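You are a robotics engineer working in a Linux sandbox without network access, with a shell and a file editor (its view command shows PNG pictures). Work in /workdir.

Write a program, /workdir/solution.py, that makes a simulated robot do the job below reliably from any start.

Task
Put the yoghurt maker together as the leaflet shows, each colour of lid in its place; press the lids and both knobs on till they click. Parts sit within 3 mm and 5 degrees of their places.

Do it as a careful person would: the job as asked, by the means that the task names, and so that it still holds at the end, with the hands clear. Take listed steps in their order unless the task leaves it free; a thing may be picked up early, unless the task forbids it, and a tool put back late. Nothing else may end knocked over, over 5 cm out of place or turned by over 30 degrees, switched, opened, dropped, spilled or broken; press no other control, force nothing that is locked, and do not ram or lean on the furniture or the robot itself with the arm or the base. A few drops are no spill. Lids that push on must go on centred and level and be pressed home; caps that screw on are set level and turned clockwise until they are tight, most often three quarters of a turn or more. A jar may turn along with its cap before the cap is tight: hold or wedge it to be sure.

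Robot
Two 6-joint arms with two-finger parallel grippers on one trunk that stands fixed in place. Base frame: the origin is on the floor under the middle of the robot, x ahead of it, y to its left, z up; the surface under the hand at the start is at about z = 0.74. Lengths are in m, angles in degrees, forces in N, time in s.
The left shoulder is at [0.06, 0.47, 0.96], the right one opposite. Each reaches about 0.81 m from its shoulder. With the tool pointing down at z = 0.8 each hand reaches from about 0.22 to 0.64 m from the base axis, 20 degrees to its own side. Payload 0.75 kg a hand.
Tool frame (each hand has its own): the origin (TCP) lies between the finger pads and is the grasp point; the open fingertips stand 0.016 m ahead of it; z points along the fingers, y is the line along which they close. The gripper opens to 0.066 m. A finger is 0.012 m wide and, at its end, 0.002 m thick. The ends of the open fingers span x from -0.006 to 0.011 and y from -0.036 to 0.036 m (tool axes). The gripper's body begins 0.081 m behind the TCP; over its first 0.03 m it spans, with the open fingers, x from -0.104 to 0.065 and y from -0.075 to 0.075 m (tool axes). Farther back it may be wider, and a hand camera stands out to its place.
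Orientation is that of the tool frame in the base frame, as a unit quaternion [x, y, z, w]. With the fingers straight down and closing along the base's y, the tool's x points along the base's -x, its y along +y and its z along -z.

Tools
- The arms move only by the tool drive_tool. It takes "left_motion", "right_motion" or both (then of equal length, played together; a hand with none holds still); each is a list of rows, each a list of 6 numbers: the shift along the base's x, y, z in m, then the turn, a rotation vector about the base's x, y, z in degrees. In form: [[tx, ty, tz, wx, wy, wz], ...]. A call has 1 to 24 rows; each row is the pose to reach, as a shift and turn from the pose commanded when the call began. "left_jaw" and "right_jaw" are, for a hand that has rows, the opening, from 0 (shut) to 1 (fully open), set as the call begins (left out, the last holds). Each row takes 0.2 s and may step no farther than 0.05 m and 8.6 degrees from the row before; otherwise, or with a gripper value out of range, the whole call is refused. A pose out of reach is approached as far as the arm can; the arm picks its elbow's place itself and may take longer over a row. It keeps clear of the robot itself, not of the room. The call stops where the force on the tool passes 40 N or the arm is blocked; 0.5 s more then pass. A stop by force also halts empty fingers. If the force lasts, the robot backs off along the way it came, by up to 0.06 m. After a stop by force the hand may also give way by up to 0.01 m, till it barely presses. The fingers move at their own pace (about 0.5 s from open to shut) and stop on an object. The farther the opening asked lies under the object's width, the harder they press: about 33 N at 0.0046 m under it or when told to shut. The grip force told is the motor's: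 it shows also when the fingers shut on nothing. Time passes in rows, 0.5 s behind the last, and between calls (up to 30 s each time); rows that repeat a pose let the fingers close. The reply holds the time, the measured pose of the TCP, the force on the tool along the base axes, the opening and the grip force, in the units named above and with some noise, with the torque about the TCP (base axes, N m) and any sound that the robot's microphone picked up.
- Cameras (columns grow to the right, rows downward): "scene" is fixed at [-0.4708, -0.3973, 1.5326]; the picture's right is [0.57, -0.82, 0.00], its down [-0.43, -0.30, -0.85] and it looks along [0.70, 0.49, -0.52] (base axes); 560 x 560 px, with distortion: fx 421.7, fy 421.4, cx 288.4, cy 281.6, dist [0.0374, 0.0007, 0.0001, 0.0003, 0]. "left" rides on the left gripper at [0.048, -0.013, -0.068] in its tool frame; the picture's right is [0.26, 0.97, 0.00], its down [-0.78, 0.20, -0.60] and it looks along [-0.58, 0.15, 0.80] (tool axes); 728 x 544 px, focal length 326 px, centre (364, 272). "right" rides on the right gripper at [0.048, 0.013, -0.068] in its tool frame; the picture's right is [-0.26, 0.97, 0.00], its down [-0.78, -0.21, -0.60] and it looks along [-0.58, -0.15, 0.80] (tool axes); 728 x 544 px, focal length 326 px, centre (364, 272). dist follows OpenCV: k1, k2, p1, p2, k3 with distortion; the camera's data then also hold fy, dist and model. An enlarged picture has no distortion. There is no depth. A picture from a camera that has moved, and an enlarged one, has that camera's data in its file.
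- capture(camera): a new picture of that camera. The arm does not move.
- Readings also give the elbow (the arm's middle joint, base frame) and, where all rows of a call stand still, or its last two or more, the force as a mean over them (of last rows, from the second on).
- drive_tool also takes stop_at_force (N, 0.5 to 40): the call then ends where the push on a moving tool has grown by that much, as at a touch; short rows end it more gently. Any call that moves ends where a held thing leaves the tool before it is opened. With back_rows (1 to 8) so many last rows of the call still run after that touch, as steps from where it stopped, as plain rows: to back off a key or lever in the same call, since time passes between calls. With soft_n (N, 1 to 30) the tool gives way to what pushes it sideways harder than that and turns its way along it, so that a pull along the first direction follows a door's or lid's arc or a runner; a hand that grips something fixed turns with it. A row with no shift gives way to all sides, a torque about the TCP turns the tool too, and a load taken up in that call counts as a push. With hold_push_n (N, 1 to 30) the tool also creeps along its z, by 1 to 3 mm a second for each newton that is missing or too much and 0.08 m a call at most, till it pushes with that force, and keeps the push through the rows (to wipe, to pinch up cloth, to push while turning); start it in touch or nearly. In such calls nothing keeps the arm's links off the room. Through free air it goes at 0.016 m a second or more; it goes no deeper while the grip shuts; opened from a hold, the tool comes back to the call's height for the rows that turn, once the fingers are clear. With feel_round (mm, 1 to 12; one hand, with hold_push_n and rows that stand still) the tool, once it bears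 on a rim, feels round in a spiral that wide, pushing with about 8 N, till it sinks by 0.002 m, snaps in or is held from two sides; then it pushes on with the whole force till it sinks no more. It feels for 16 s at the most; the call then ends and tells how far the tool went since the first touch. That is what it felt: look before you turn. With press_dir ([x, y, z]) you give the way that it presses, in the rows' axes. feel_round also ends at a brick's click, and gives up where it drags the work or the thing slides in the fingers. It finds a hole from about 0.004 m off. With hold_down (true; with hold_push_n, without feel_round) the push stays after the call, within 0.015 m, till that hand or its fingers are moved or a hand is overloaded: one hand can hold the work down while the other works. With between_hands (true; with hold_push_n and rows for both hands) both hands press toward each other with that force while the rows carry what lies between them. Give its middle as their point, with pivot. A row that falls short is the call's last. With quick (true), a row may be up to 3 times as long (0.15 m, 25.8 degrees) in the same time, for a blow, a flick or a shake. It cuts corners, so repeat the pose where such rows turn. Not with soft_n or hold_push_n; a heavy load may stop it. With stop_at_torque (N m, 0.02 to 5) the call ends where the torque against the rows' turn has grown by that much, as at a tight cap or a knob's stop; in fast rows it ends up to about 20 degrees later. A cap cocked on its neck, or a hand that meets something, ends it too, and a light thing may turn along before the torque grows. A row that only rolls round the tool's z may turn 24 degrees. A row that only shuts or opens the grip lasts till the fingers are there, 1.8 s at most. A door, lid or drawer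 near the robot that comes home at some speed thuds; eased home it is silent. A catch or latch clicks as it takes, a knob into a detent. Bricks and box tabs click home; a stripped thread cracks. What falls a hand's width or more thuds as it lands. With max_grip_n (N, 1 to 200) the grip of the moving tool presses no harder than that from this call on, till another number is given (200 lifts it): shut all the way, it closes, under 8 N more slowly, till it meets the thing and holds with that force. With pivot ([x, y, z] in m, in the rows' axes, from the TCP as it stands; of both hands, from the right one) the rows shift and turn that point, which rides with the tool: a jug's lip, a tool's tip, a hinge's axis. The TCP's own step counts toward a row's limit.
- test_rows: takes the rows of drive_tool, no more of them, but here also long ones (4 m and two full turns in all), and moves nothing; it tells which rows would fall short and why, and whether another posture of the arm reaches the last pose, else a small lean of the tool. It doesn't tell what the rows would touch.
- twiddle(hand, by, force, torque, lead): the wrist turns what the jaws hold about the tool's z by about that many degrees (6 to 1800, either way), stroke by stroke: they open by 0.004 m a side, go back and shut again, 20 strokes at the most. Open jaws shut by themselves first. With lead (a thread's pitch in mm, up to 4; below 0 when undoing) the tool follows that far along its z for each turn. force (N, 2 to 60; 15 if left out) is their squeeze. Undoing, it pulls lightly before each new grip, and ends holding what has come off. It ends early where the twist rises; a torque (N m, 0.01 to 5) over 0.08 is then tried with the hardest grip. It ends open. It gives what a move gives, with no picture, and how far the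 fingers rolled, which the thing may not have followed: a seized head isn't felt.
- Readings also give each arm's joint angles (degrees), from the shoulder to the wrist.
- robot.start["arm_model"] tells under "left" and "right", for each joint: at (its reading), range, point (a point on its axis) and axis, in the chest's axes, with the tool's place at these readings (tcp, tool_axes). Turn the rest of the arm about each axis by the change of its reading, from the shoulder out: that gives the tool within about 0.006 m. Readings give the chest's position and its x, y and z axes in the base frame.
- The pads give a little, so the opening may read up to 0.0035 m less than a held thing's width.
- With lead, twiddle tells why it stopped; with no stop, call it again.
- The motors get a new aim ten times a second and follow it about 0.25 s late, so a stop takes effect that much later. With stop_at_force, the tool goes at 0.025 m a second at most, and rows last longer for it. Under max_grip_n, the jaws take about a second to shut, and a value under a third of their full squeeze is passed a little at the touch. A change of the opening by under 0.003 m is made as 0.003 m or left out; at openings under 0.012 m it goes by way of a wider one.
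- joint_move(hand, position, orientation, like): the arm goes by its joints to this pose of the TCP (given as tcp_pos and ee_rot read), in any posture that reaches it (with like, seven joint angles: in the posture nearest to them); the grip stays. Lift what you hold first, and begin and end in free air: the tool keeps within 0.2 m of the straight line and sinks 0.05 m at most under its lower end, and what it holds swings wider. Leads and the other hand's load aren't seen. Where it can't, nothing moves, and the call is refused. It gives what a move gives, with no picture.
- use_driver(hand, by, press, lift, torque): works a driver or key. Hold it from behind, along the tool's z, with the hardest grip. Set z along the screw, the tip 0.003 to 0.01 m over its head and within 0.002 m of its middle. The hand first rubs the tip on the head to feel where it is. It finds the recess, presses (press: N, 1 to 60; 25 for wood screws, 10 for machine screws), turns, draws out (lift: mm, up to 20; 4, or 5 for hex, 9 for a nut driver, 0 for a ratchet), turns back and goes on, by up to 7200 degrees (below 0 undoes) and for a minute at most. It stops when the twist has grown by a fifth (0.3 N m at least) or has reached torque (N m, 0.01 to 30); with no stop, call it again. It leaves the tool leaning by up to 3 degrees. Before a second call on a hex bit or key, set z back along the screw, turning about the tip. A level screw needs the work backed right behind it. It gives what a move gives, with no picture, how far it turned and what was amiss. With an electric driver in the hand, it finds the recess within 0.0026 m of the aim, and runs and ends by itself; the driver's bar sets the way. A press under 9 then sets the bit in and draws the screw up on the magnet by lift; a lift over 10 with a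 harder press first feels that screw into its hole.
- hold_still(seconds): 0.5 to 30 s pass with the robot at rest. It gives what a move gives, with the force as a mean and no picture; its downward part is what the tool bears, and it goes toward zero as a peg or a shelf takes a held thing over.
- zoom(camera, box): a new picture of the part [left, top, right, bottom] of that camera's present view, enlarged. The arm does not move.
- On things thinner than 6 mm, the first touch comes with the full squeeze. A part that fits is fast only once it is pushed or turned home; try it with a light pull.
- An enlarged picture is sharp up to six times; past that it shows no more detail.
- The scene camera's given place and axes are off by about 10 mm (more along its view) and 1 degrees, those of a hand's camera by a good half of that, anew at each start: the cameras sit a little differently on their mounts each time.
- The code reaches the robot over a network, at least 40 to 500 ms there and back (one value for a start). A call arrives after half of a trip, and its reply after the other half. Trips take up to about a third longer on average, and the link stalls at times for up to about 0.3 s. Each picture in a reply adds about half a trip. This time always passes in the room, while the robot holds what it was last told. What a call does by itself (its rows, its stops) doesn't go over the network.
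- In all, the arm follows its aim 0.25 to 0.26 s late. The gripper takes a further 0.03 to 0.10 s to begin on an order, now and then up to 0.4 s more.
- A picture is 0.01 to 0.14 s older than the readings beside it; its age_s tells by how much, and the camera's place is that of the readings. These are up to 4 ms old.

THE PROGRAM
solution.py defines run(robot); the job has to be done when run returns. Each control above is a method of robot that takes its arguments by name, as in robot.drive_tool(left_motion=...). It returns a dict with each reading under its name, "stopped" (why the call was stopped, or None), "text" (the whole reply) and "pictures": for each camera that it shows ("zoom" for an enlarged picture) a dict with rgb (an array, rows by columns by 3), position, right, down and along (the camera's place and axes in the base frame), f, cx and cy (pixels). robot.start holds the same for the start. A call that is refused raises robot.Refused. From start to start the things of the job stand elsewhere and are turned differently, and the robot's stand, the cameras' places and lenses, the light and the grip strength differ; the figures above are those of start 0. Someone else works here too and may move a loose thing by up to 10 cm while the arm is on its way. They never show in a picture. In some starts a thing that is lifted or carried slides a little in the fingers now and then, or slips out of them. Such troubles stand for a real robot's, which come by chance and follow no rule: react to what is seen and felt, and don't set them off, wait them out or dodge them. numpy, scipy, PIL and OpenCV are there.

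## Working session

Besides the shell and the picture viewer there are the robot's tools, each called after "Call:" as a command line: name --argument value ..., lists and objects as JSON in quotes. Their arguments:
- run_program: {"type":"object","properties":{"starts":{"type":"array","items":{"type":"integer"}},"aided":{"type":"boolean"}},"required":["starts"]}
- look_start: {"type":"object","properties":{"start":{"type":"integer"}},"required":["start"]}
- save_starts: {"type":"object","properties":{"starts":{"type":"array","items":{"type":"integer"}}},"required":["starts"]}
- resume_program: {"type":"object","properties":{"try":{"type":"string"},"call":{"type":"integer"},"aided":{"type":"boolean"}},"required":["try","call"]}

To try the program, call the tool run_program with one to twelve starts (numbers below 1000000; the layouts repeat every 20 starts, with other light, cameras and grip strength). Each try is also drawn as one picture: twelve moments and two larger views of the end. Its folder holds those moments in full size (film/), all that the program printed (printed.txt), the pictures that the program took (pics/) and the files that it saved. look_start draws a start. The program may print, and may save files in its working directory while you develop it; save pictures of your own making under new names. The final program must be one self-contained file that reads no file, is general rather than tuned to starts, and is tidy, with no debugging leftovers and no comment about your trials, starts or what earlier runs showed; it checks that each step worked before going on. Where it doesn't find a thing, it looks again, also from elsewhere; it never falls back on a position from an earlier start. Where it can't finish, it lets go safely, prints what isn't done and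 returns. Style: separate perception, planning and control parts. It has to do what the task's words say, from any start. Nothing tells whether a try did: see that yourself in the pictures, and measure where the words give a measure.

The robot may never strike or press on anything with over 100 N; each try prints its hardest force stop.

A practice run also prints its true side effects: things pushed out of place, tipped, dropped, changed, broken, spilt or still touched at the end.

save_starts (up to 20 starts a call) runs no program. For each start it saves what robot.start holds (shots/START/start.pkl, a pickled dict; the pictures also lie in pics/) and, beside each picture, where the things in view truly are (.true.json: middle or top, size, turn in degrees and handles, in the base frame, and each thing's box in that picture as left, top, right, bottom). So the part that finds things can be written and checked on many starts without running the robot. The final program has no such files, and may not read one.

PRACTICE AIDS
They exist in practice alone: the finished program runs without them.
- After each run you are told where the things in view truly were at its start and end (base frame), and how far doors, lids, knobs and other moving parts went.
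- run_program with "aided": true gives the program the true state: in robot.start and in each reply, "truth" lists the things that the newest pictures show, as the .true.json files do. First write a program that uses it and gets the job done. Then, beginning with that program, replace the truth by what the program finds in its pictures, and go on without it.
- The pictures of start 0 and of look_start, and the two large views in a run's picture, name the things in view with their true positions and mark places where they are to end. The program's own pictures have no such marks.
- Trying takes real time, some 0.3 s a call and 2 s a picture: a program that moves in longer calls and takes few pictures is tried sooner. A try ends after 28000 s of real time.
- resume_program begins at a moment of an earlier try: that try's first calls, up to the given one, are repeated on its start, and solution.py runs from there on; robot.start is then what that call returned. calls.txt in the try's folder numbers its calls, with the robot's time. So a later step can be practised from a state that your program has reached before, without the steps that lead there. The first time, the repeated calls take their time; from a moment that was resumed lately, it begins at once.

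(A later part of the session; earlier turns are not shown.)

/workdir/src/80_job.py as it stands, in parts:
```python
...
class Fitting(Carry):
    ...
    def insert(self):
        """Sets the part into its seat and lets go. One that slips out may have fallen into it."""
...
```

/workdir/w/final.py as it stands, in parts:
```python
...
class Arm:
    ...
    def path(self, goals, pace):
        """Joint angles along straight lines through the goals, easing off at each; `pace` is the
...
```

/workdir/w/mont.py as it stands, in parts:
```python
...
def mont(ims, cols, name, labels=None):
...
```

Call:
run_program --starts '[100,101,102,103,104,105,106]'

```text
start 100: the program ran to its end; ended at 1283 s after 779 calls; force stops 0; side effects: none; picture: runs/026_start100/film.png
truly, at the start (base frame, m): yoghurt maker middle [0.461, 0.069, 0.768], turned -89.0 degrees; stoneware jar middle [0.54, -0.24, 0.777], turned 180.0 degrees; stoneware jar middle [0.54, -0.31, 0.777], turned 180.0 degrees; stoneware jar middle [0.47, -0.24, 0.777], turned 180.0 degrees; stoneware jar middle [0.47, -0.31, 0.777], turned 180.0 degrees; stoneware jar middle [0.54, -0.17, 0.777], turned 180.0 degrees; stoneware jar middle [0.47, -0.17, 0.777], turned 180.0 degrees; stoneware jar middle [0.696, -0.214, 0.771], turned -126.0 degrees; yoghurt maker dome middle [0.475, 0.343, 0.775], turned -169.0 degrees; jar lid middle [0.4, -0.24, 0.752], turned 180.0 degrees; jar lid middle [0.33, -0.17, 0.752], turned 180.0 degrees; jar lid middle [0.4, -0.31, 0.752], turned 180.0 degrees; jar lid middle [0.33, -0.24, 0.752], turned 180.0 degrees; jar lid middle [0.4, -0.1, 0.752], turned 180.0 degrees; jar lid middle [0.4, -0.17, 0.752], turned 180.0 degrees; jar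 lid middle [0.33, -0.31, 0.752], turned 180.0 degrees
truly, at the end (base frame, m): yoghurt maker middle [0.461, 0.069, 0.768], turned -88.0 degrees; stoneware jar middle [0.48, 0.135, 0.801], turned -135.0 degrees; stoneware jar middle [0.427, 0.035, 0.801], turned -153.0 degrees; stoneware jar middle [0.537, 0.104, 0.801], turned -127.0 degrees; stoneware jar middle [0.484, 0.005, 0.801], turned -165.0 degrees; stoneware jar middle [0.482, 0.07, 0.801], turned -138.0 degrees; stoneware jar middle [0.54, 0.038, 0.801], turned -146.0 degrees; stoneware jar middle [0.425, 0.101, 0.801], turned -57.0 degrees; yoghurt maker dome middle [0.482, 0.07, 0.823], turned 164.0 degrees; jar lid middle [0.482, 0.07, 0.828], turned -129.0 degrees; jar lid middle [0.48, 0.135, 0.828], turned -144.0 degrees; jar lid middle [0.427, 0.035, 0.828], turned -155.0 degrees; jar lid middle [0.425, 0.101, 0.828], turned -137.0 degrees; jar lid middle [0.484, 0.005, 0.828], turned 172.0 degrees; jar lid middle [0.537, 0.104, 0.828], turned -141.0 degrees; jar lid middle [0.54, 0.038, 0.828], turned -136.0 degrees
Looking again: the jar has slipped from the fingers.
Looking again: the jar has gone from its place.
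The yoghurt maker is put together.

start 101: the program ran to its end; ended at 1011 s after 636 calls; force stops 0; side effects: none; picture: runs/026_start101/film.png
truly, at the start (base frame, m): yoghurt maker middle [0.398, 0.078, 0.768], turned -83.0 degrees; stoneware jar middle [0.49, -0.24, 0.777], turned 180.0 degrees; stoneware jar middle [0.49, -0.31, 0.777], turned 180.0 degrees; stoneware jar middle [0.42, -0.24, 0.777], turned 180.0 degrees; stoneware jar middle [0.42, -0.31, 0.777], turned 180.0 degrees; stoneware jar middle [0.49, -0.17, 0.777], turned 180.0 degrees; stoneware jar middle [0.42, -0.17, 0.777], turned 180.0 degrees; stoneware jar middle [0.502, -0.095, 0.777], turned 75.0 degrees; yoghurt maker dome middle [0.361, 0.359, 0.775], turned 24.0 degrees; jar lid middle [0.35, -0.24, 0.752], turned 180.0 degrees; jar lid middle [0.28, -0.17, 0.752], turned 180.0 degrees; jar lid middle [0.35, -0.31, 0.752], turned 180.0 degrees; jar lid middle [0.28, -0.24, 0.752], turned 180.0 degrees; jar lid middle [0.35, -0.1, 0.752], turned 180.0 degrees; jar lid middle [0.35, -0.17, 0.752], turned 180.0 degrees; jar lid middle [0.28, -0.31, 0.752], turned 180.0 degrees
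truly, at the end (base frame, m): yoghurt maker middle [0.398, 0.078, 0.768], turned -83.0 degrees; stoneware jar middle [0.411, 0.145, 0.801], turned -135.0 degrees; stoneware jar middle [0.359, 0.105, 0.801], turned -138.0 degrees; stoneware jar middle [0.418, 0.081, 0.801], turned -134.0 degrees; stoneware jar middle [0.368, 0.041, 0.801], turned -170.0 degrees; stoneware jar middle [0.47, 0.12, 0.801], turned -127.0 degrees; stoneware jar middle [0.479, 0.056, 0.801], turned -137.0 degrees; stoneware jar middle [0.427, 0.015, 0.801], turned 87.0 degrees; yoghurt maker dome middle [0.42, 0.081, 0.823], turned -2.0 degrees; jar lid middle [0.418, 0.081, 0.828], turned -125.0 degrees; jar lid middle [0.411, 0.145, 0.828], turned -135.0 degrees; jar lid middle [0.368, 0.041, 0.828], turned -162.0 degrees; jar lid middle [0.359, 0.105, 0.828], turned -120.0 degrees; jar lid middle [0.427, 0.015, 0.828], turned 168.0 degrees; jar lid middle [0.47, 0.12, 0.828], turned -127.0 degrees; jar lid middle [0.479, 0.056, 0.828], turned -122.0 degrees
Looking again: the lid has gone from its place.
The yoghurt maker is put together.

start 102: the program ran to its end; ended at 924 s after 585 calls; force stops 0; side effects: none; picture: runs/026_start102/film.png
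truly, at the start (base frame, m): yoghurt maker middle [0.451, 0.031, 0.768], turned -92.0 degrees; stoneware jar middle [0.54, -0.29, 0.777], turned 180.0 degrees; stoneware jar middle [0.54, -0.36, 0.777], turned 180.0 degrees; stoneware jar middle [0.47, -0.29, 0.777], turned 180.0 degrees; stoneware jar middle [0.47, -0.36, 0.777], turned 180.0 degrees; stoneware jar middle [0.54, -0.22, 0.777], turned 180.0 degrees; stoneware jar middle [0.47, -0.22, 0.777], turned 180.0 degrees; stoneware jar middle [0.54, -0.15, 0.777], turned 180.0 degrees; yoghurt maker dome middle [0.456, 0.304, 0.775], turned -176.0 degrees; jar lid middle [0.4, -0.29, 0.752], turned 180.0 degrees; jar lid middle [0.33, -0.22, 0.752], turned 180.0 degrees; jar lid middle [0.4, -0.36, 0.752], turned 180.0 degrees; jar lid middle [0.33, -0.29, 0.752], turned 180.0 degrees; jar lid middle [0.4, -0.15, 0.752], turned 180.0 degrees; jar lid middle [0.4, -0.22, 0.752], turned 180.0 degrees; jar lid middle [0.33, -0.36, 0.752], turned 180.0 degrees
truly, at the end (base frame, m): yoghurt maker middle [0.451, 0.031, 0.768], turned -92.0 degrees; stoneware jar middle [0.474, 0.096, 0.801], turned -142.0 degrees; stoneware jar middle [0.417, 0.064, 0.801], turned -136.0 degrees; stoneware jar middle [0.472, 0.03, 0.801], turned -178.0 degrees; stoneware jar middle [0.527, -0.004, 0.801], turned -161.0 degrees; stoneware jar middle [0.416, -0.001, 0.801], turned 152.0 degrees; stoneware jar middle [0.53, 0.062, 0.801], turned -142.0 degrees; stoneware jar middle [0.471, -0.035, 0.801], turned -178.0 degrees; yoghurt maker dome middle [0.472, 0.03, 0.823], turned 159.0 degrees; jar lid middle [0.472, 0.03, 0.828], turned -133.0 degrees; jar lid middle [0.474, 0.096, 0.828], turned -127.0 degrees; jar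 lid middle [0.527, -0.004, 0.828], turned -121.0 degrees; jar lid middle [0.417, 0.064, 0.828], turned -132.0 degrees; jar lid middle [0.471, -0.035, 0.828], turned -175.0 degrees; jar lid middle [0.53, 0.062, 0.828], turned -145.0 degrees; jar lid middle [0.416, -0.001, 0.828], turned -176.0 degrees
The yoghurt maker is put together.

start 103: the program ran to its end; ended at 1112 s after 641 calls; force stops 0; side effects: none; picture: runs/026_start103/film.png
truly, at the start (base frame, m): yoghurt maker middle [0.383, 0.093, 0.768], turned -86.0 degrees; stoneware jar middle [0.49, -0.24, 0.777], turned 180.0 degrees; stoneware jar middle [0.49, -0.31, 0.777], turned 180.0 degrees; stoneware jar middle [0.42, -0.24, 0.777], turned 180.0 degrees; stoneware jar middle [0.42, -0.31, 0.777], turned 180.0 degrees; stoneware jar middle [0.49, -0.17, 0.777], turned 180.0 degrees; stoneware jar middle [0.42, -0.17, 0.777], turned 180.0 degrees; stoneware jar middle [0.49, -0.1, 0.777], turned 180.0 degrees; yoghurt maker dome middle [0.43, 0.325, 0.775], turned -90.0 degrees; jar lid middle [0.35, -0.24, 0.752], turned 180.0 degrees; jar lid middle [0.28, -0.17, 0.752], turned 180.0 degrees; jar lid middle [0.35, -0.31, 0.752], turned 180.0 degrees; jar lid middle [0.28, -0.24, 0.752], turned 180.0 degrees; jar lid middle [0.35, -0.1, 0.752], turned 180.0 degrees; jar lid middle [0.35, -0.17, 0.752], turned 180.0 degrees; jar lid middle [0.28, -0.31, 0.752], turned 180.0 degrees
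truly, at the end (base frame, m): yoghurt maker middle [0.382, 0.092, 0.768], turned -86.0 degrees; stoneware jar middle [0.399, 0.159, 0.801], turned -139.0 degrees; stoneware jar middle [0.345, 0.122, 0.801], turned -136.0 degrees; stoneware jar middle [0.405, 0.093, 0.801], turned -132.0 degrees; stoneware jar middle [0.35, 0.056, 0.801], turned -176.0 degrees; stoneware jar middle [0.457, 0.13, 0.801], turned -128.0 degrees; stoneware jar middle [0.409, 0.028, 0.801], turned -177.0 degrees; stoneware jar middle [0.462, 0.066, 0.801], turned -138.0 degrees; yoghurt maker dome middle [0.405, 0.094, 0.823], turned -118.0 degrees; jar lid middle [0.405, 0.093, 0.828], turned -136.0 degrees; jar lid middle [0.409, 0.028, 0.828], turned -167.0 degrees; jar lid middle [0.35, 0.056, 0.828], turned -161.0 degrees; jar lid middle [0.345, 0.122, 0.828], turned -125.0 degrees; jar lid middle [0.399, 0.159, 0.828], turned -158.0 degrees; jar lid middle [0.457, 0.13, 0.828], turned 122.0 degrees; jar lid middle [0.462, 0.066, 0.828], turned -133.0 degrees
Looking again: the lid has gone from its place.
The yoghurt maker is put together.

start 104: the program ran to its end; ended at 1038 s after 618 calls; force stops 0; side effects: none; picture: runs/026_start104/film.png
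truly, at the start (base frame, m): yoghurt maker middle [0.487, 0.024, 0.768], turned -90.0 degrees; stoneware jar middle [0.59, -0.29, 0.777], turned -180.0 degrees; stoneware jar middle [0.59, -0.36, 0.777], turned -180.0 degrees; stoneware jar middle [0.52, -0.29, 0.777], turned -180.0 degrees; stoneware jar middle [0.52, -0.36, 0.777], turned -180.0 degrees; stoneware jar middle [0.59, -0.22, 0.777], turned -180.0 degrees; stoneware jar middle [0.52, -0.22, 0.777], turned -180.0 degrees; stoneware jar middle [0.702, -0.384, 0.771], turned 114.0 degrees; yoghurt maker dome middle [0.505, 0.275, 0.775], turned -86.0 degrees; jar lid middle [0.45, -0.29, 0.752], turned -180.0 degrees; jar lid middle [0.38, -0.22, 0.752], turned 180.0 degrees; jar lid middle [0.45, -0.36, 0.752], turned -180.0 degrees; jar lid middle [0.38, -0.29, 0.752], turned 180.0 degrees; jar lid middle [0.45, -0.15, 0.752], turned -180.0 degrees; jar lid middle [0.45, -0.22, 0.752], turned -180.0 degrees; jar lid middle [0.38, -0.36, 0.752], turned -180.0 degrees
truly, at the end (base frame, m): yoghurt maker middle [0.487, 0.024, 0.768], turned -90.0 degrees; stoneware jar middle [0.508, 0.09, 0.801], turned -137.0 degrees; stoneware jar middle [0.453, -0.008, 0.801], turned -176.0 degrees; stoneware jar middle [0.51, -0.041, 0.801], turned -154.0 degrees; stoneware jar middle [0.509, 0.024, 0.801], turned -170.0 degrees; stoneware jar middle [0.453, 0.056, 0.801], turned -126.0 degrees; stoneware jar middle [0.565, 0.057, 0.801], turned -146.0 degrees; stoneware jar middle [0.565, -0.009, 0.801], turned 140.0 degrees; yoghurt maker dome middle [0.509, 0.024, 0.823], turned -108.0 degrees; jar lid middle [0.509, 0.024, 0.828], turned -145.0 degrees; jar lid middle [0.508, 0.09, 0.828], turned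 -130.0 degrees; jar lid middle [0.565, -0.009, 0.828], turned -113.0 degrees; jar lid middle [0.453, 0.056, 0.828], turned -132.0 degrees; jar lid middle [0.51, -0.041, 0.828], turned -175.0 degrees; jar lid middle [0.565, 0.057, 0.828], turned -114.0 degrees; jar lid middle [0.453, -0.008, 0.828], turned -158.0 degrees
Looking again: the jar has slipped from the fingers.
The yoghurt maker is put together.

start 105: the program ran to its end; ended at 904 s after 560 calls; force stops 0; side effects: none; picture: runs/026_start105/film.png
truly, at the start (base frame, m): yoghurt maker middle [0.493, 0.017, 0.768], turned -78.0 degrees; stoneware jar middle [0.59, -0.34, 0.777], turned 180.0 degrees; stoneware jar middle [0.59, -0.41, 0.777], turned 180.0 degrees; stoneware jar middle [0.52, -0.34, 0.777], turned 180.0 degrees; stoneware jar middle [0.52, -0.41, 0.777], turned 180.0 degrees; stoneware jar middle [0.59, -0.27, 0.777], turned 180.0 degrees; stoneware jar middle [0.52, -0.27, 0.777], turned 180.0 degrees; stoneware jar middle [0.59, -0.2, 0.777], turned 180.0 degrees; yoghurt maker dome middle [0.481, 0.318, 0.775], turned -73.0 degrees; jar lid middle [0.45, -0.34, 0.752], turned 180.0 degrees; jar lid middle [0.38, -0.27, 0.752], turned 180.0 degrees; jar lid middle [0.45, -0.41, 0.752], turned 180.0 degrees; jar lid middle [0.38, -0.34, 0.752], turned 180.0 degrees; jar lid middle [0.45, -0.2, 0.752], turned 180.0 degrees; jar lid middle [0.45, -0.27, 0.752], turned 180.0 degrees; jar lid middle [0.38, -0.41, 0.752], turned 180.0 degrees
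truly, at the end (base frame, m): yoghurt maker middle [0.492, 0.016, 0.768], turned -78.0 degrees; stoneware jar middle [0.527, -0.043, 0.801], turned -152.0 degrees; stoneware jar middle [0.513, 0.02, 0.801], turned -163.0 degrees; stoneware jar middle [0.452, 0.04, 0.801], turned -144.0 degrees; stoneware jar middle [0.5, 0.085, 0.801], turned -117.0 degrees; stoneware jar middle [0.465, -0.023, 0.801], turned -164.0 degrees; stoneware jar middle [0.575, 0.001, 0.801], turned -137.0 degrees; stoneware jar middle [0.561, 0.065, 0.801], turned -142.0 degrees; yoghurt maker dome middle [0.513, 0.02, 0.823], turned -97.0 degrees; jar lid middle [0.513, 0.02, 0.828], turned -127.0 degrees; jar lid middle [0.5, 0.085, 0.828], turned -126.0 degrees; jar lid middle [0.575, 0.001, 0.828], turned -98.0 degrees; jar lid middle [0.452, 0.04, 0.828], turned -112.0 degrees; jar lid middle [0.527, -0.043, 0.828], turned -173.0 degrees; jar lid middle [0.561, 0.065, 0.828], turned -132.0 degrees; jar lid middle [0.465, -0.023, 0.828], turned -156.0 degrees
The yoghurt maker is put together.

start 106: the program ran to its end; ended at 1150 s after 701 calls; force stops 0; side effects: none; picture: runs/026_start106/film.png
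truly, at the start (base frame, m): yoghurt maker middle [0.471, 0.02, 0.768], turned -88.0 degrees; stoneware jar middle [0.54, -0.29, 0.777], turned 180.0 degrees; stoneware jar middle [0.54, -0.36, 0.777], turned 180.0 degrees; stoneware jar middle [0.47, -0.29, 0.777], turned 180.0 degrees; stoneware jar middle [0.47, -0.36, 0.777], turned 180.0 degrees; stoneware jar middle [0.54, -0.22, 0.777], turned 180.0 degrees; stoneware jar middle [0.47, -0.22, 0.777], turned 180.0 degrees; stoneware jar middle [0.544, -0.139, 0.777], turned -144.0 degrees; yoghurt maker dome middle [0.422, 0.26, 0.775], turned 86.0 degrees; jar lid middle [0.4, -0.29, 0.752], turned 180.0 degrees; jar lid middle [0.33, -0.22, 0.752], turned 180.0 degrees; jar lid middle [0.4, -0.36, 0.752], turned 180.0 degrees; jar lid middle [0.33, -0.29, 0.752], turned 180.0 degrees; jar lid middle [0.4, -0.15, 0.752], turned 180.0 degrees; jar lid middle [0.4, -0.22, 0.752], turned 180.0 degrees; jar lid middle [0.33, -0.36, 0.752], turned 180.0 degrees
truly, at the end (base frame, m): yoghurt maker middle [0.47, 0.02, 0.768], turned -88.0 degrees; stoneware jar middle [0.493, 0.02, 0.801], turned -165.0 degrees; stoneware jar middle [0.549, -0.01, 0.801], turned -161.0 degrees; stoneware jar middle [0.489, 0.086, 0.801], turned -117.0 degrees; stoneware jar middle [0.435, 0.05, 0.801], turned -141.0 degrees; stoneware jar middle [0.494, -0.045, 0.801], turned -162.0 degrees; stoneware jar middle [0.547, 0.056, 0.801], turned -143.0 degrees; stoneware jar middle [0.437, -0.015, 0.801], turned -152.0 degrees; yoghurt maker dome middle [0.492, 0.021, 0.823], turned 69.0 degrees; jar lid middle [0.493, 0.02, 0.828], turned -147.0 degrees; jar lid middle [0.489, 0.086, 0.828], turned -129.0 degrees; jar lid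 middle [0.549, -0.01, 0.828], turned -106.0 degrees; jar lid middle [0.435, 0.05, 0.828], turned -122.0 degrees; jar lid middle [0.494, -0.045, 0.828], turned -178.0 degrees; jar lid middle [0.547, 0.056, 0.828], turned -112.0 degrees; jar lid middle [0.437, -0.015, 0.828], turned -164.0 degrees
Looking again: the jar has gone from its place.
The yoghurt maker is put together.
```

```bash
cd /workdir; ls runs/026_start100 runs/026_start100/film; ls runs/026_start100/pics | tail -3; tail -3 runs/026_start100/calls.txt | cut -c1-300; for r in runs/026_*; do echo "$r snaps $(grep -c snap $r/calls.txt) thuds $(grep -c thud $r/calls.txt)"; done; cat w/v1.py
```

```text
runs/026_start100:
calls.txt
film
film.png
pics
printed.txt
solution.py

runs/026_start100/film:
00_0s.png
01_43s.png
02_90s.png
03_157s.png
04_220s.png
05_302s.png
06_420s.png
07_582s.png
08_762s.png
09_942s.png
10_1102s.png
11_1283s.png
825_left.png
835_left.json
835_left.png
777 1278.2 s capture
778 1282.4 s drive_tool
779 1283.2 s drive_tool
runs/026_start100 snaps 0 thuds 0
runs/026_start101 snaps 0 thuds 0
runs/026_start102 snaps 0 thuds 0
runs/026_start103 snaps 0 thuds 0
runs/026_start104 snaps 0 thuds 0
runs/026_start105 snaps 0 thuds 0
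runs/026_start106 snaps 0 thuds 0
from core import *
import sys
run=sys.argv[1]
d,L,F=load(run)
A=state(run,sorted(int(f.split('_')[-1][:-4]) for f in glob.glob(d+'/state_*'))[0]);w=A.world
cams={}
for f in F:cams.setdefault(f['id'],f['camera'])
# best view of the leaflet, rectified
g=np.stack(np.meshgrid(np.linspace(.305,0,610),np.linspace(.21,-.21,840),indexing='ij'),-1);P=carry(w.leaflet,np.dstack([g,0*g[...,0]]))
best=None
for id,c in cams.items():
    if id is None or id[0]>58 or id[0]==0:continue
    v=mkview(L,id,c);px=v.project(P);s=v.shows(px).mean()/length(v.eye-carry(w.leaflet,PLAN_CENTRE))*v.shows(v.project(carry(w.leaflet,PLAN_CENTRE)))
    if best is None or s>best[0]:best=(s,cv2.remap(v.rgb,px.astype(np.float32),None,cv2.INTER_CUBIC))
last=[i for i in range(len(L)) if L[i]['name']=='capture'][-1]
im=getpic(L,(last,list(L[last]['r']['pictures'])[0]))['rgb']
out=np.hstack([best[1],cv2.resize(im,(816,610))]);cv2.imwrite('w/a.png',out[...,::-1])
```

```bash
cd /workdir && ls && ls -d runs/* 2>/dev/null | tail -20; ls -d */ ; cmp solution.py w/final.py && echo same; cat w/mont.py
```

```text
__pycache__
dev
exp
pics
runs
shots
solution.py
src
start0
w
runs/024_start16
runs/024_start18
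runs/024_start2
runs/024_start4
runs/024_start9
runs/025_start32
runs/025_start34
runs/025_start38
runs/025_start39
runs/025_start41
runs/025_start44
runs/025_start55
runs/025_start56
runs/026_start100
runs/026_start101
runs/026_start102
runs/026_start103
runs/026_start104
runs/026_start105
runs/026_start106
__pycache__/
dev/
exp/
pics/
runs/
shots/
src/
start0/
w/
same
import pickle, numpy as np, sys
from PIL import Image, ImageDraw
def mont(ims, cols, name, labels=None):
    w=max(i.shape[1] for i in ims); h=max(i.shape[0] for i in ims)
    rows=(len(ims)+cols-1)//cols
    M=Image.new('RGB',(w*cols,h*rows))
    d=ImageDraw.Draw(M)
    for k,i in enumerate(ims):
        M.paste(Image.fromarray(i),((k%cols)*w,(k//cols)*h))
        if labels: d.text(((k%cols)*w+3,(k//cols)*h+3),str(labels[k]),fill=(0,255,0))
    M.save(name)
if __name__=='__main__':
    S=[pickle.load(open(f'shots/{s}/start.pkl','rb')) for s in range(20)]
    for g in range(0,20,4):
        ims=[];lab=[]
        for s in range(g,g+4):
            for c in ['scene','left','right']:
                ims.append(S[s]['pictures'][c]['rgb']);lab.append(f'{s} {c}')
        mont(ims,3,f'w/m{g}.png',lab)
    import json
    for s in range(20):
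        T=json.load(open(f'shots/{s}/pics/000_scene.true.json'))['things']
        print(s,S[s]['left_tcp_pos'],S[s]['right_tcp_pos'],S[s]['chest position'],S[s]['chest axes'][0])
        for t in T:
            if 'jar' not in t['name']: print('   ',t['name'],t['centre'],t['size'],t['yaw'],t['foot_top_z'])
        print('    jars',[tuple(t['centre']) for t in T if t['name'].endswith('jar')], set(t['name'] for t in T), set(tuple(t['size']) for t in T if 'jar' in t['name']))
        print('    lids',[tuple(t['centre']) for t in T if t['name'].endswith('lid')])
```

```bash
cd /workdir && for s in 100 101 102 103 104 105 106; do echo $s; ls runs/026_start$s; ls runs/026_start$s/pics | grep png | tail -3; ls runs/026_start$s/film; done | head -80
```

```text
100
calls.txt
film
film.png
pics
printed.txt
solution.py
804_left.png
825_left.png
835_left.png
00_0s.png
01_43s.png
02_90s.png
03_157s.png
04_220s.png
05_302s.png
06_420s.png
07_582s.png
08_762s.png
09_942s.png
10_1102s.png
11_1283s.png
101
calls.txt
film
film.png
pics
printed.txt
solution.py
674_right.png
685_right.png
687_right.png
00_0s.png
01_42s.png
02_77s.png
03_121s.png
04_172s.png
05_246s.png
06_308s.png
07_424s.png
08_589s.png
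09_780s.png
10_865s.png
11_1011s.png
102
calls.txt
film
film.png
pics
printed.txt
solution.py
624_right.png
633_right.png
635_right.png
00_0s.png
01_44s.png
02_80s.png
03_126s.png
04_174s.png
05_217s.png
06_304s.png
07_376s.png
08_518s.png
09_716s.png
10_798s.png
11_924s.png
103
calls.txt
film
film.png
pics
printed.txt
solution.py
683_left.png
685_left.png
694_left.png
00_0s.png
01_45s.png
02_95s.png
03_140s.png
```

```bash
cd /workdir && cat > w/lastpics.py <<'E'
import sys, glob, numpy as np
from PIL import Image
sys.path.insert(0,'w')
from mont import mont
run=sys.argv[1]; starts=sys.argv[2:]
ims=[];lab=[]
for s in starts:
    p=sorted(glob.glob(f'runs/{run}_start{s}/pics/*.png'), key=lambda n:int(n.split('/')[-1].split('_')[0]))[-1]
    ims.append(np.array(Image.open(p).convert('RGB')));lab.append(p)
mont(ims,min(3,len(ims)),'w/a.png',lab)
E
rm -f w/a.png; python w/lastpics.py 026 100 101 102 103 104 105 106; python -c "
from PIL import Image
print(Image.open('w/a.png').size, Image.open('runs/026_start100/film.png').size, Image.open('runs/026_start100/film/11_1283s.png').size)"
```

```text
(2184, 1632) (1280, 1000) (640, 400)
```

View /workdir/w/a.png

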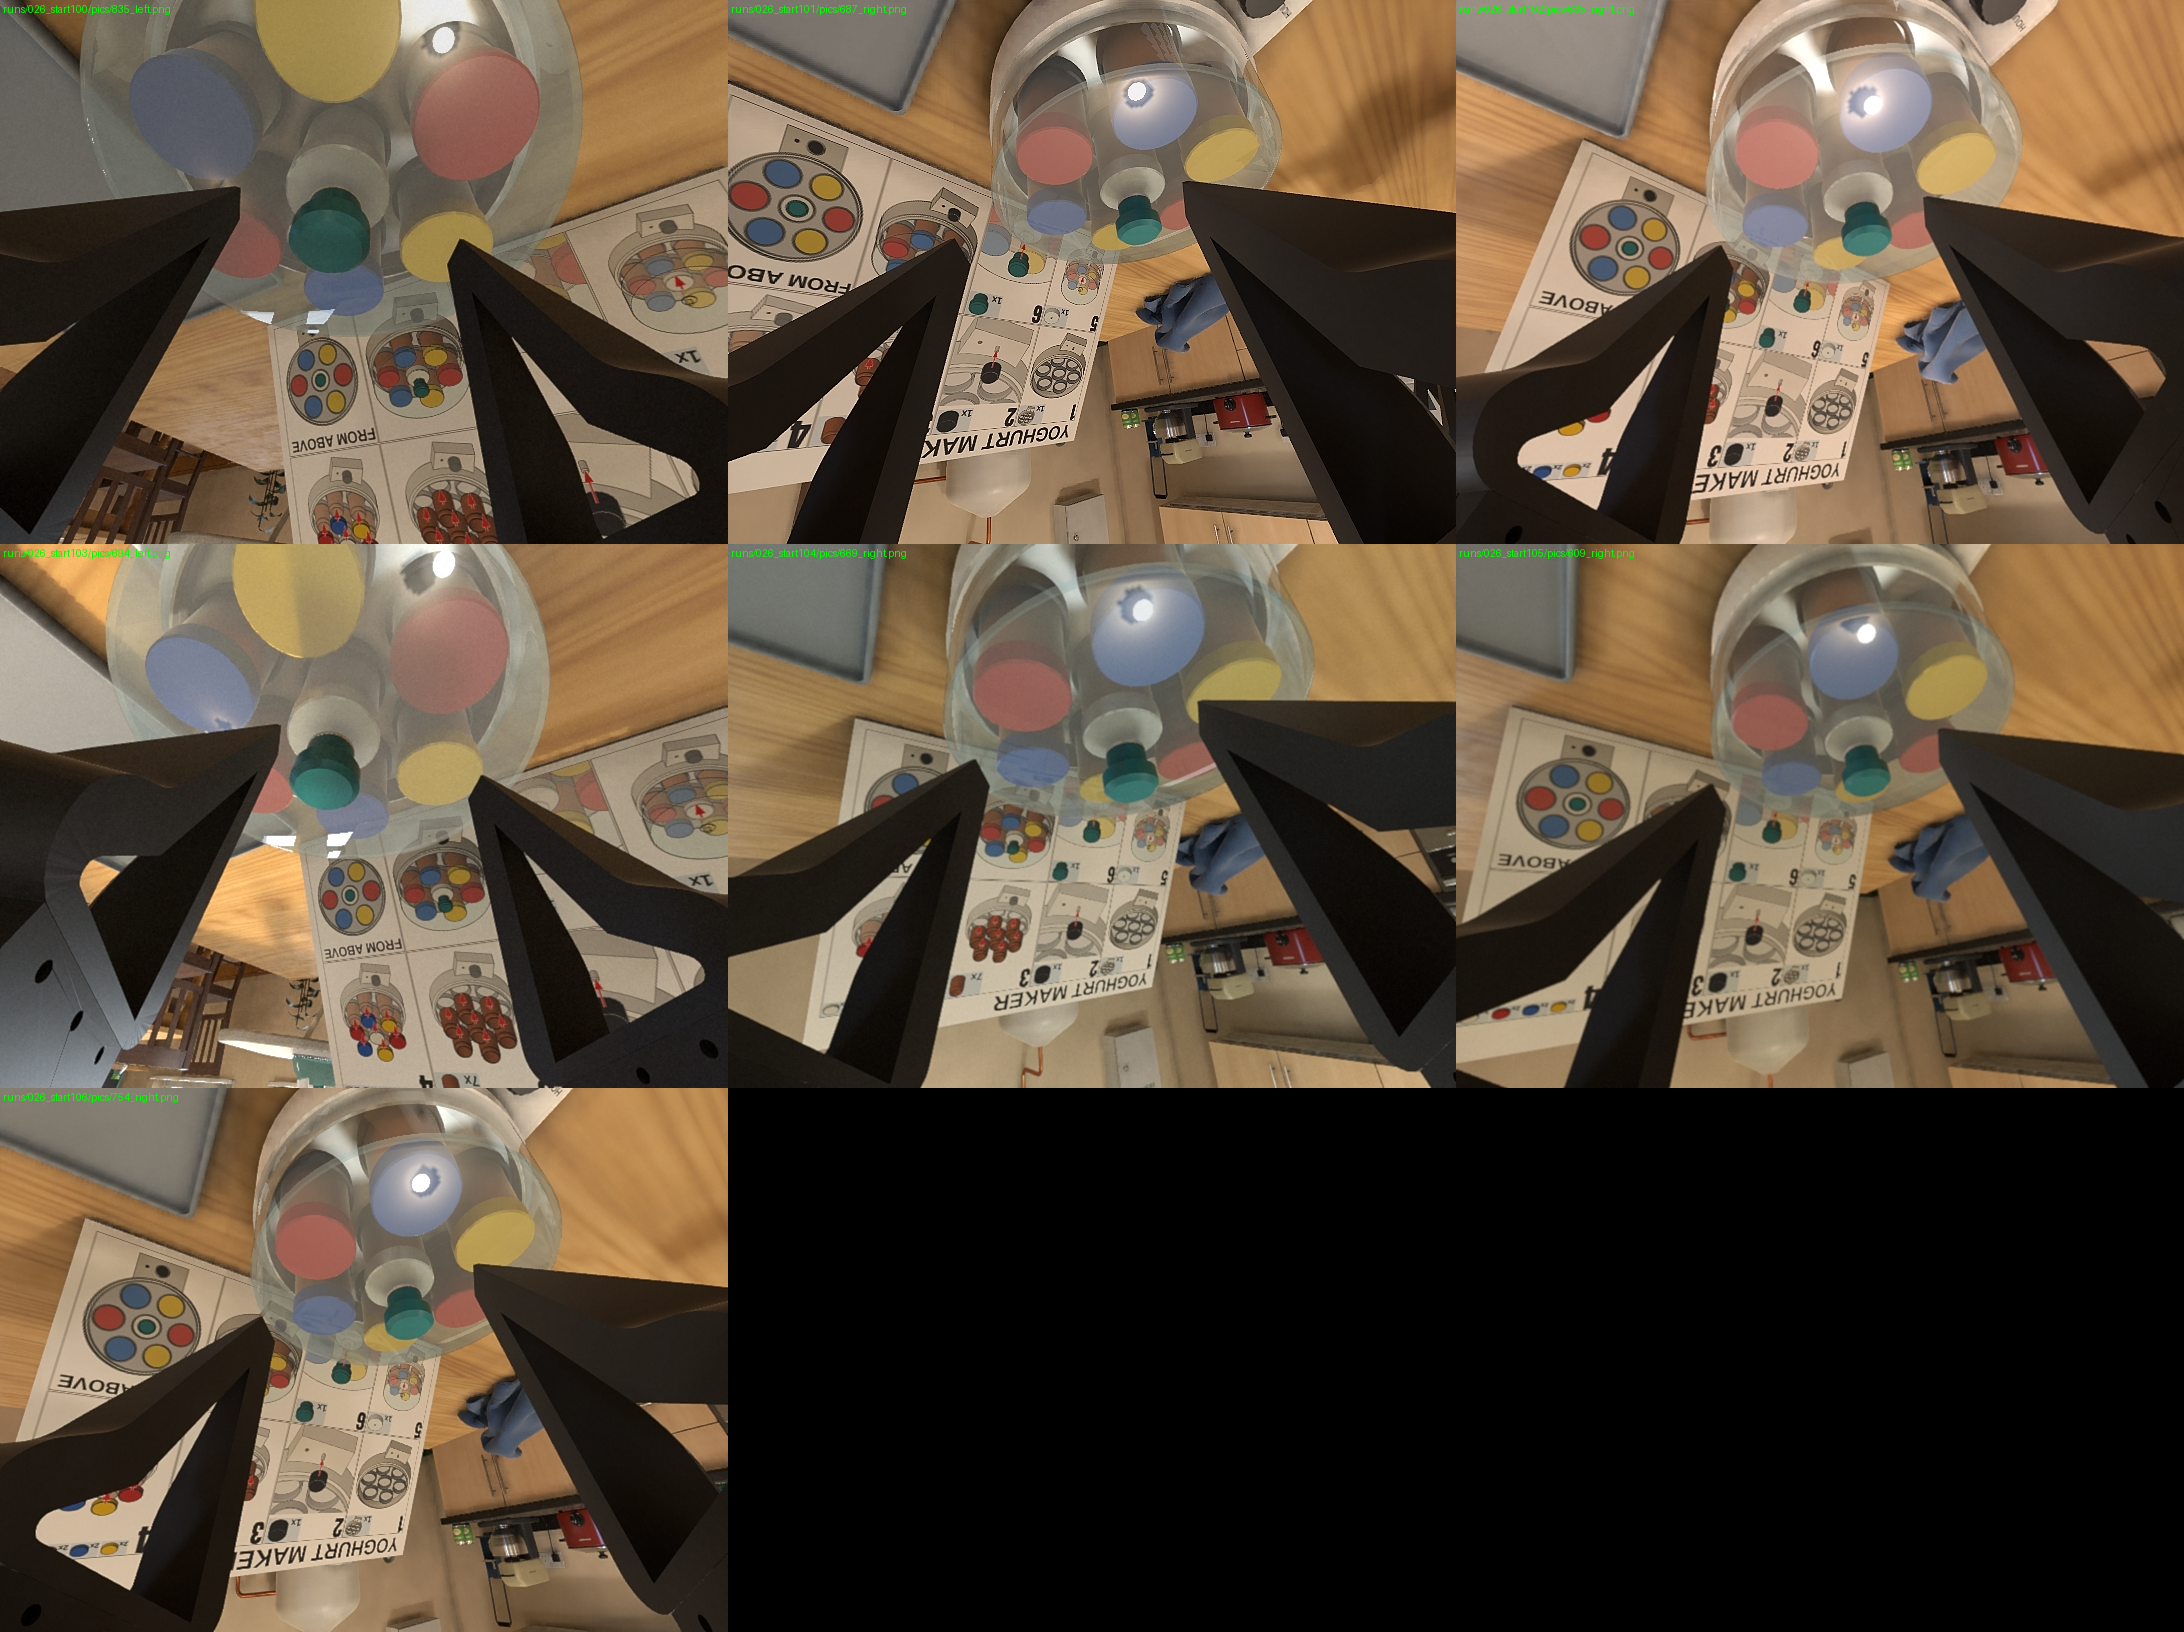

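```bash
cd /workdir && cat > w/endviews.py <<'E'
import sys, glob, numpy as np
from PIL import Image
sys.path.insert(0,'w')
from mont import mont
run=sys.argv[1]; starts=sys.argv[2:]
ims=[];lab=[]
for s in starts:
    a=np.array(Image.open(f'runs/{run}_start{s}/film.png').convert('RGB'))
    ims.append(a[600:]);lab.append(s)
mont(ims,2,'w/a.png',lab)
E
rm -f w/a.png; python w/endviews.py 026 100 101 102 103 104 105 106
```

```text
(no output)
```

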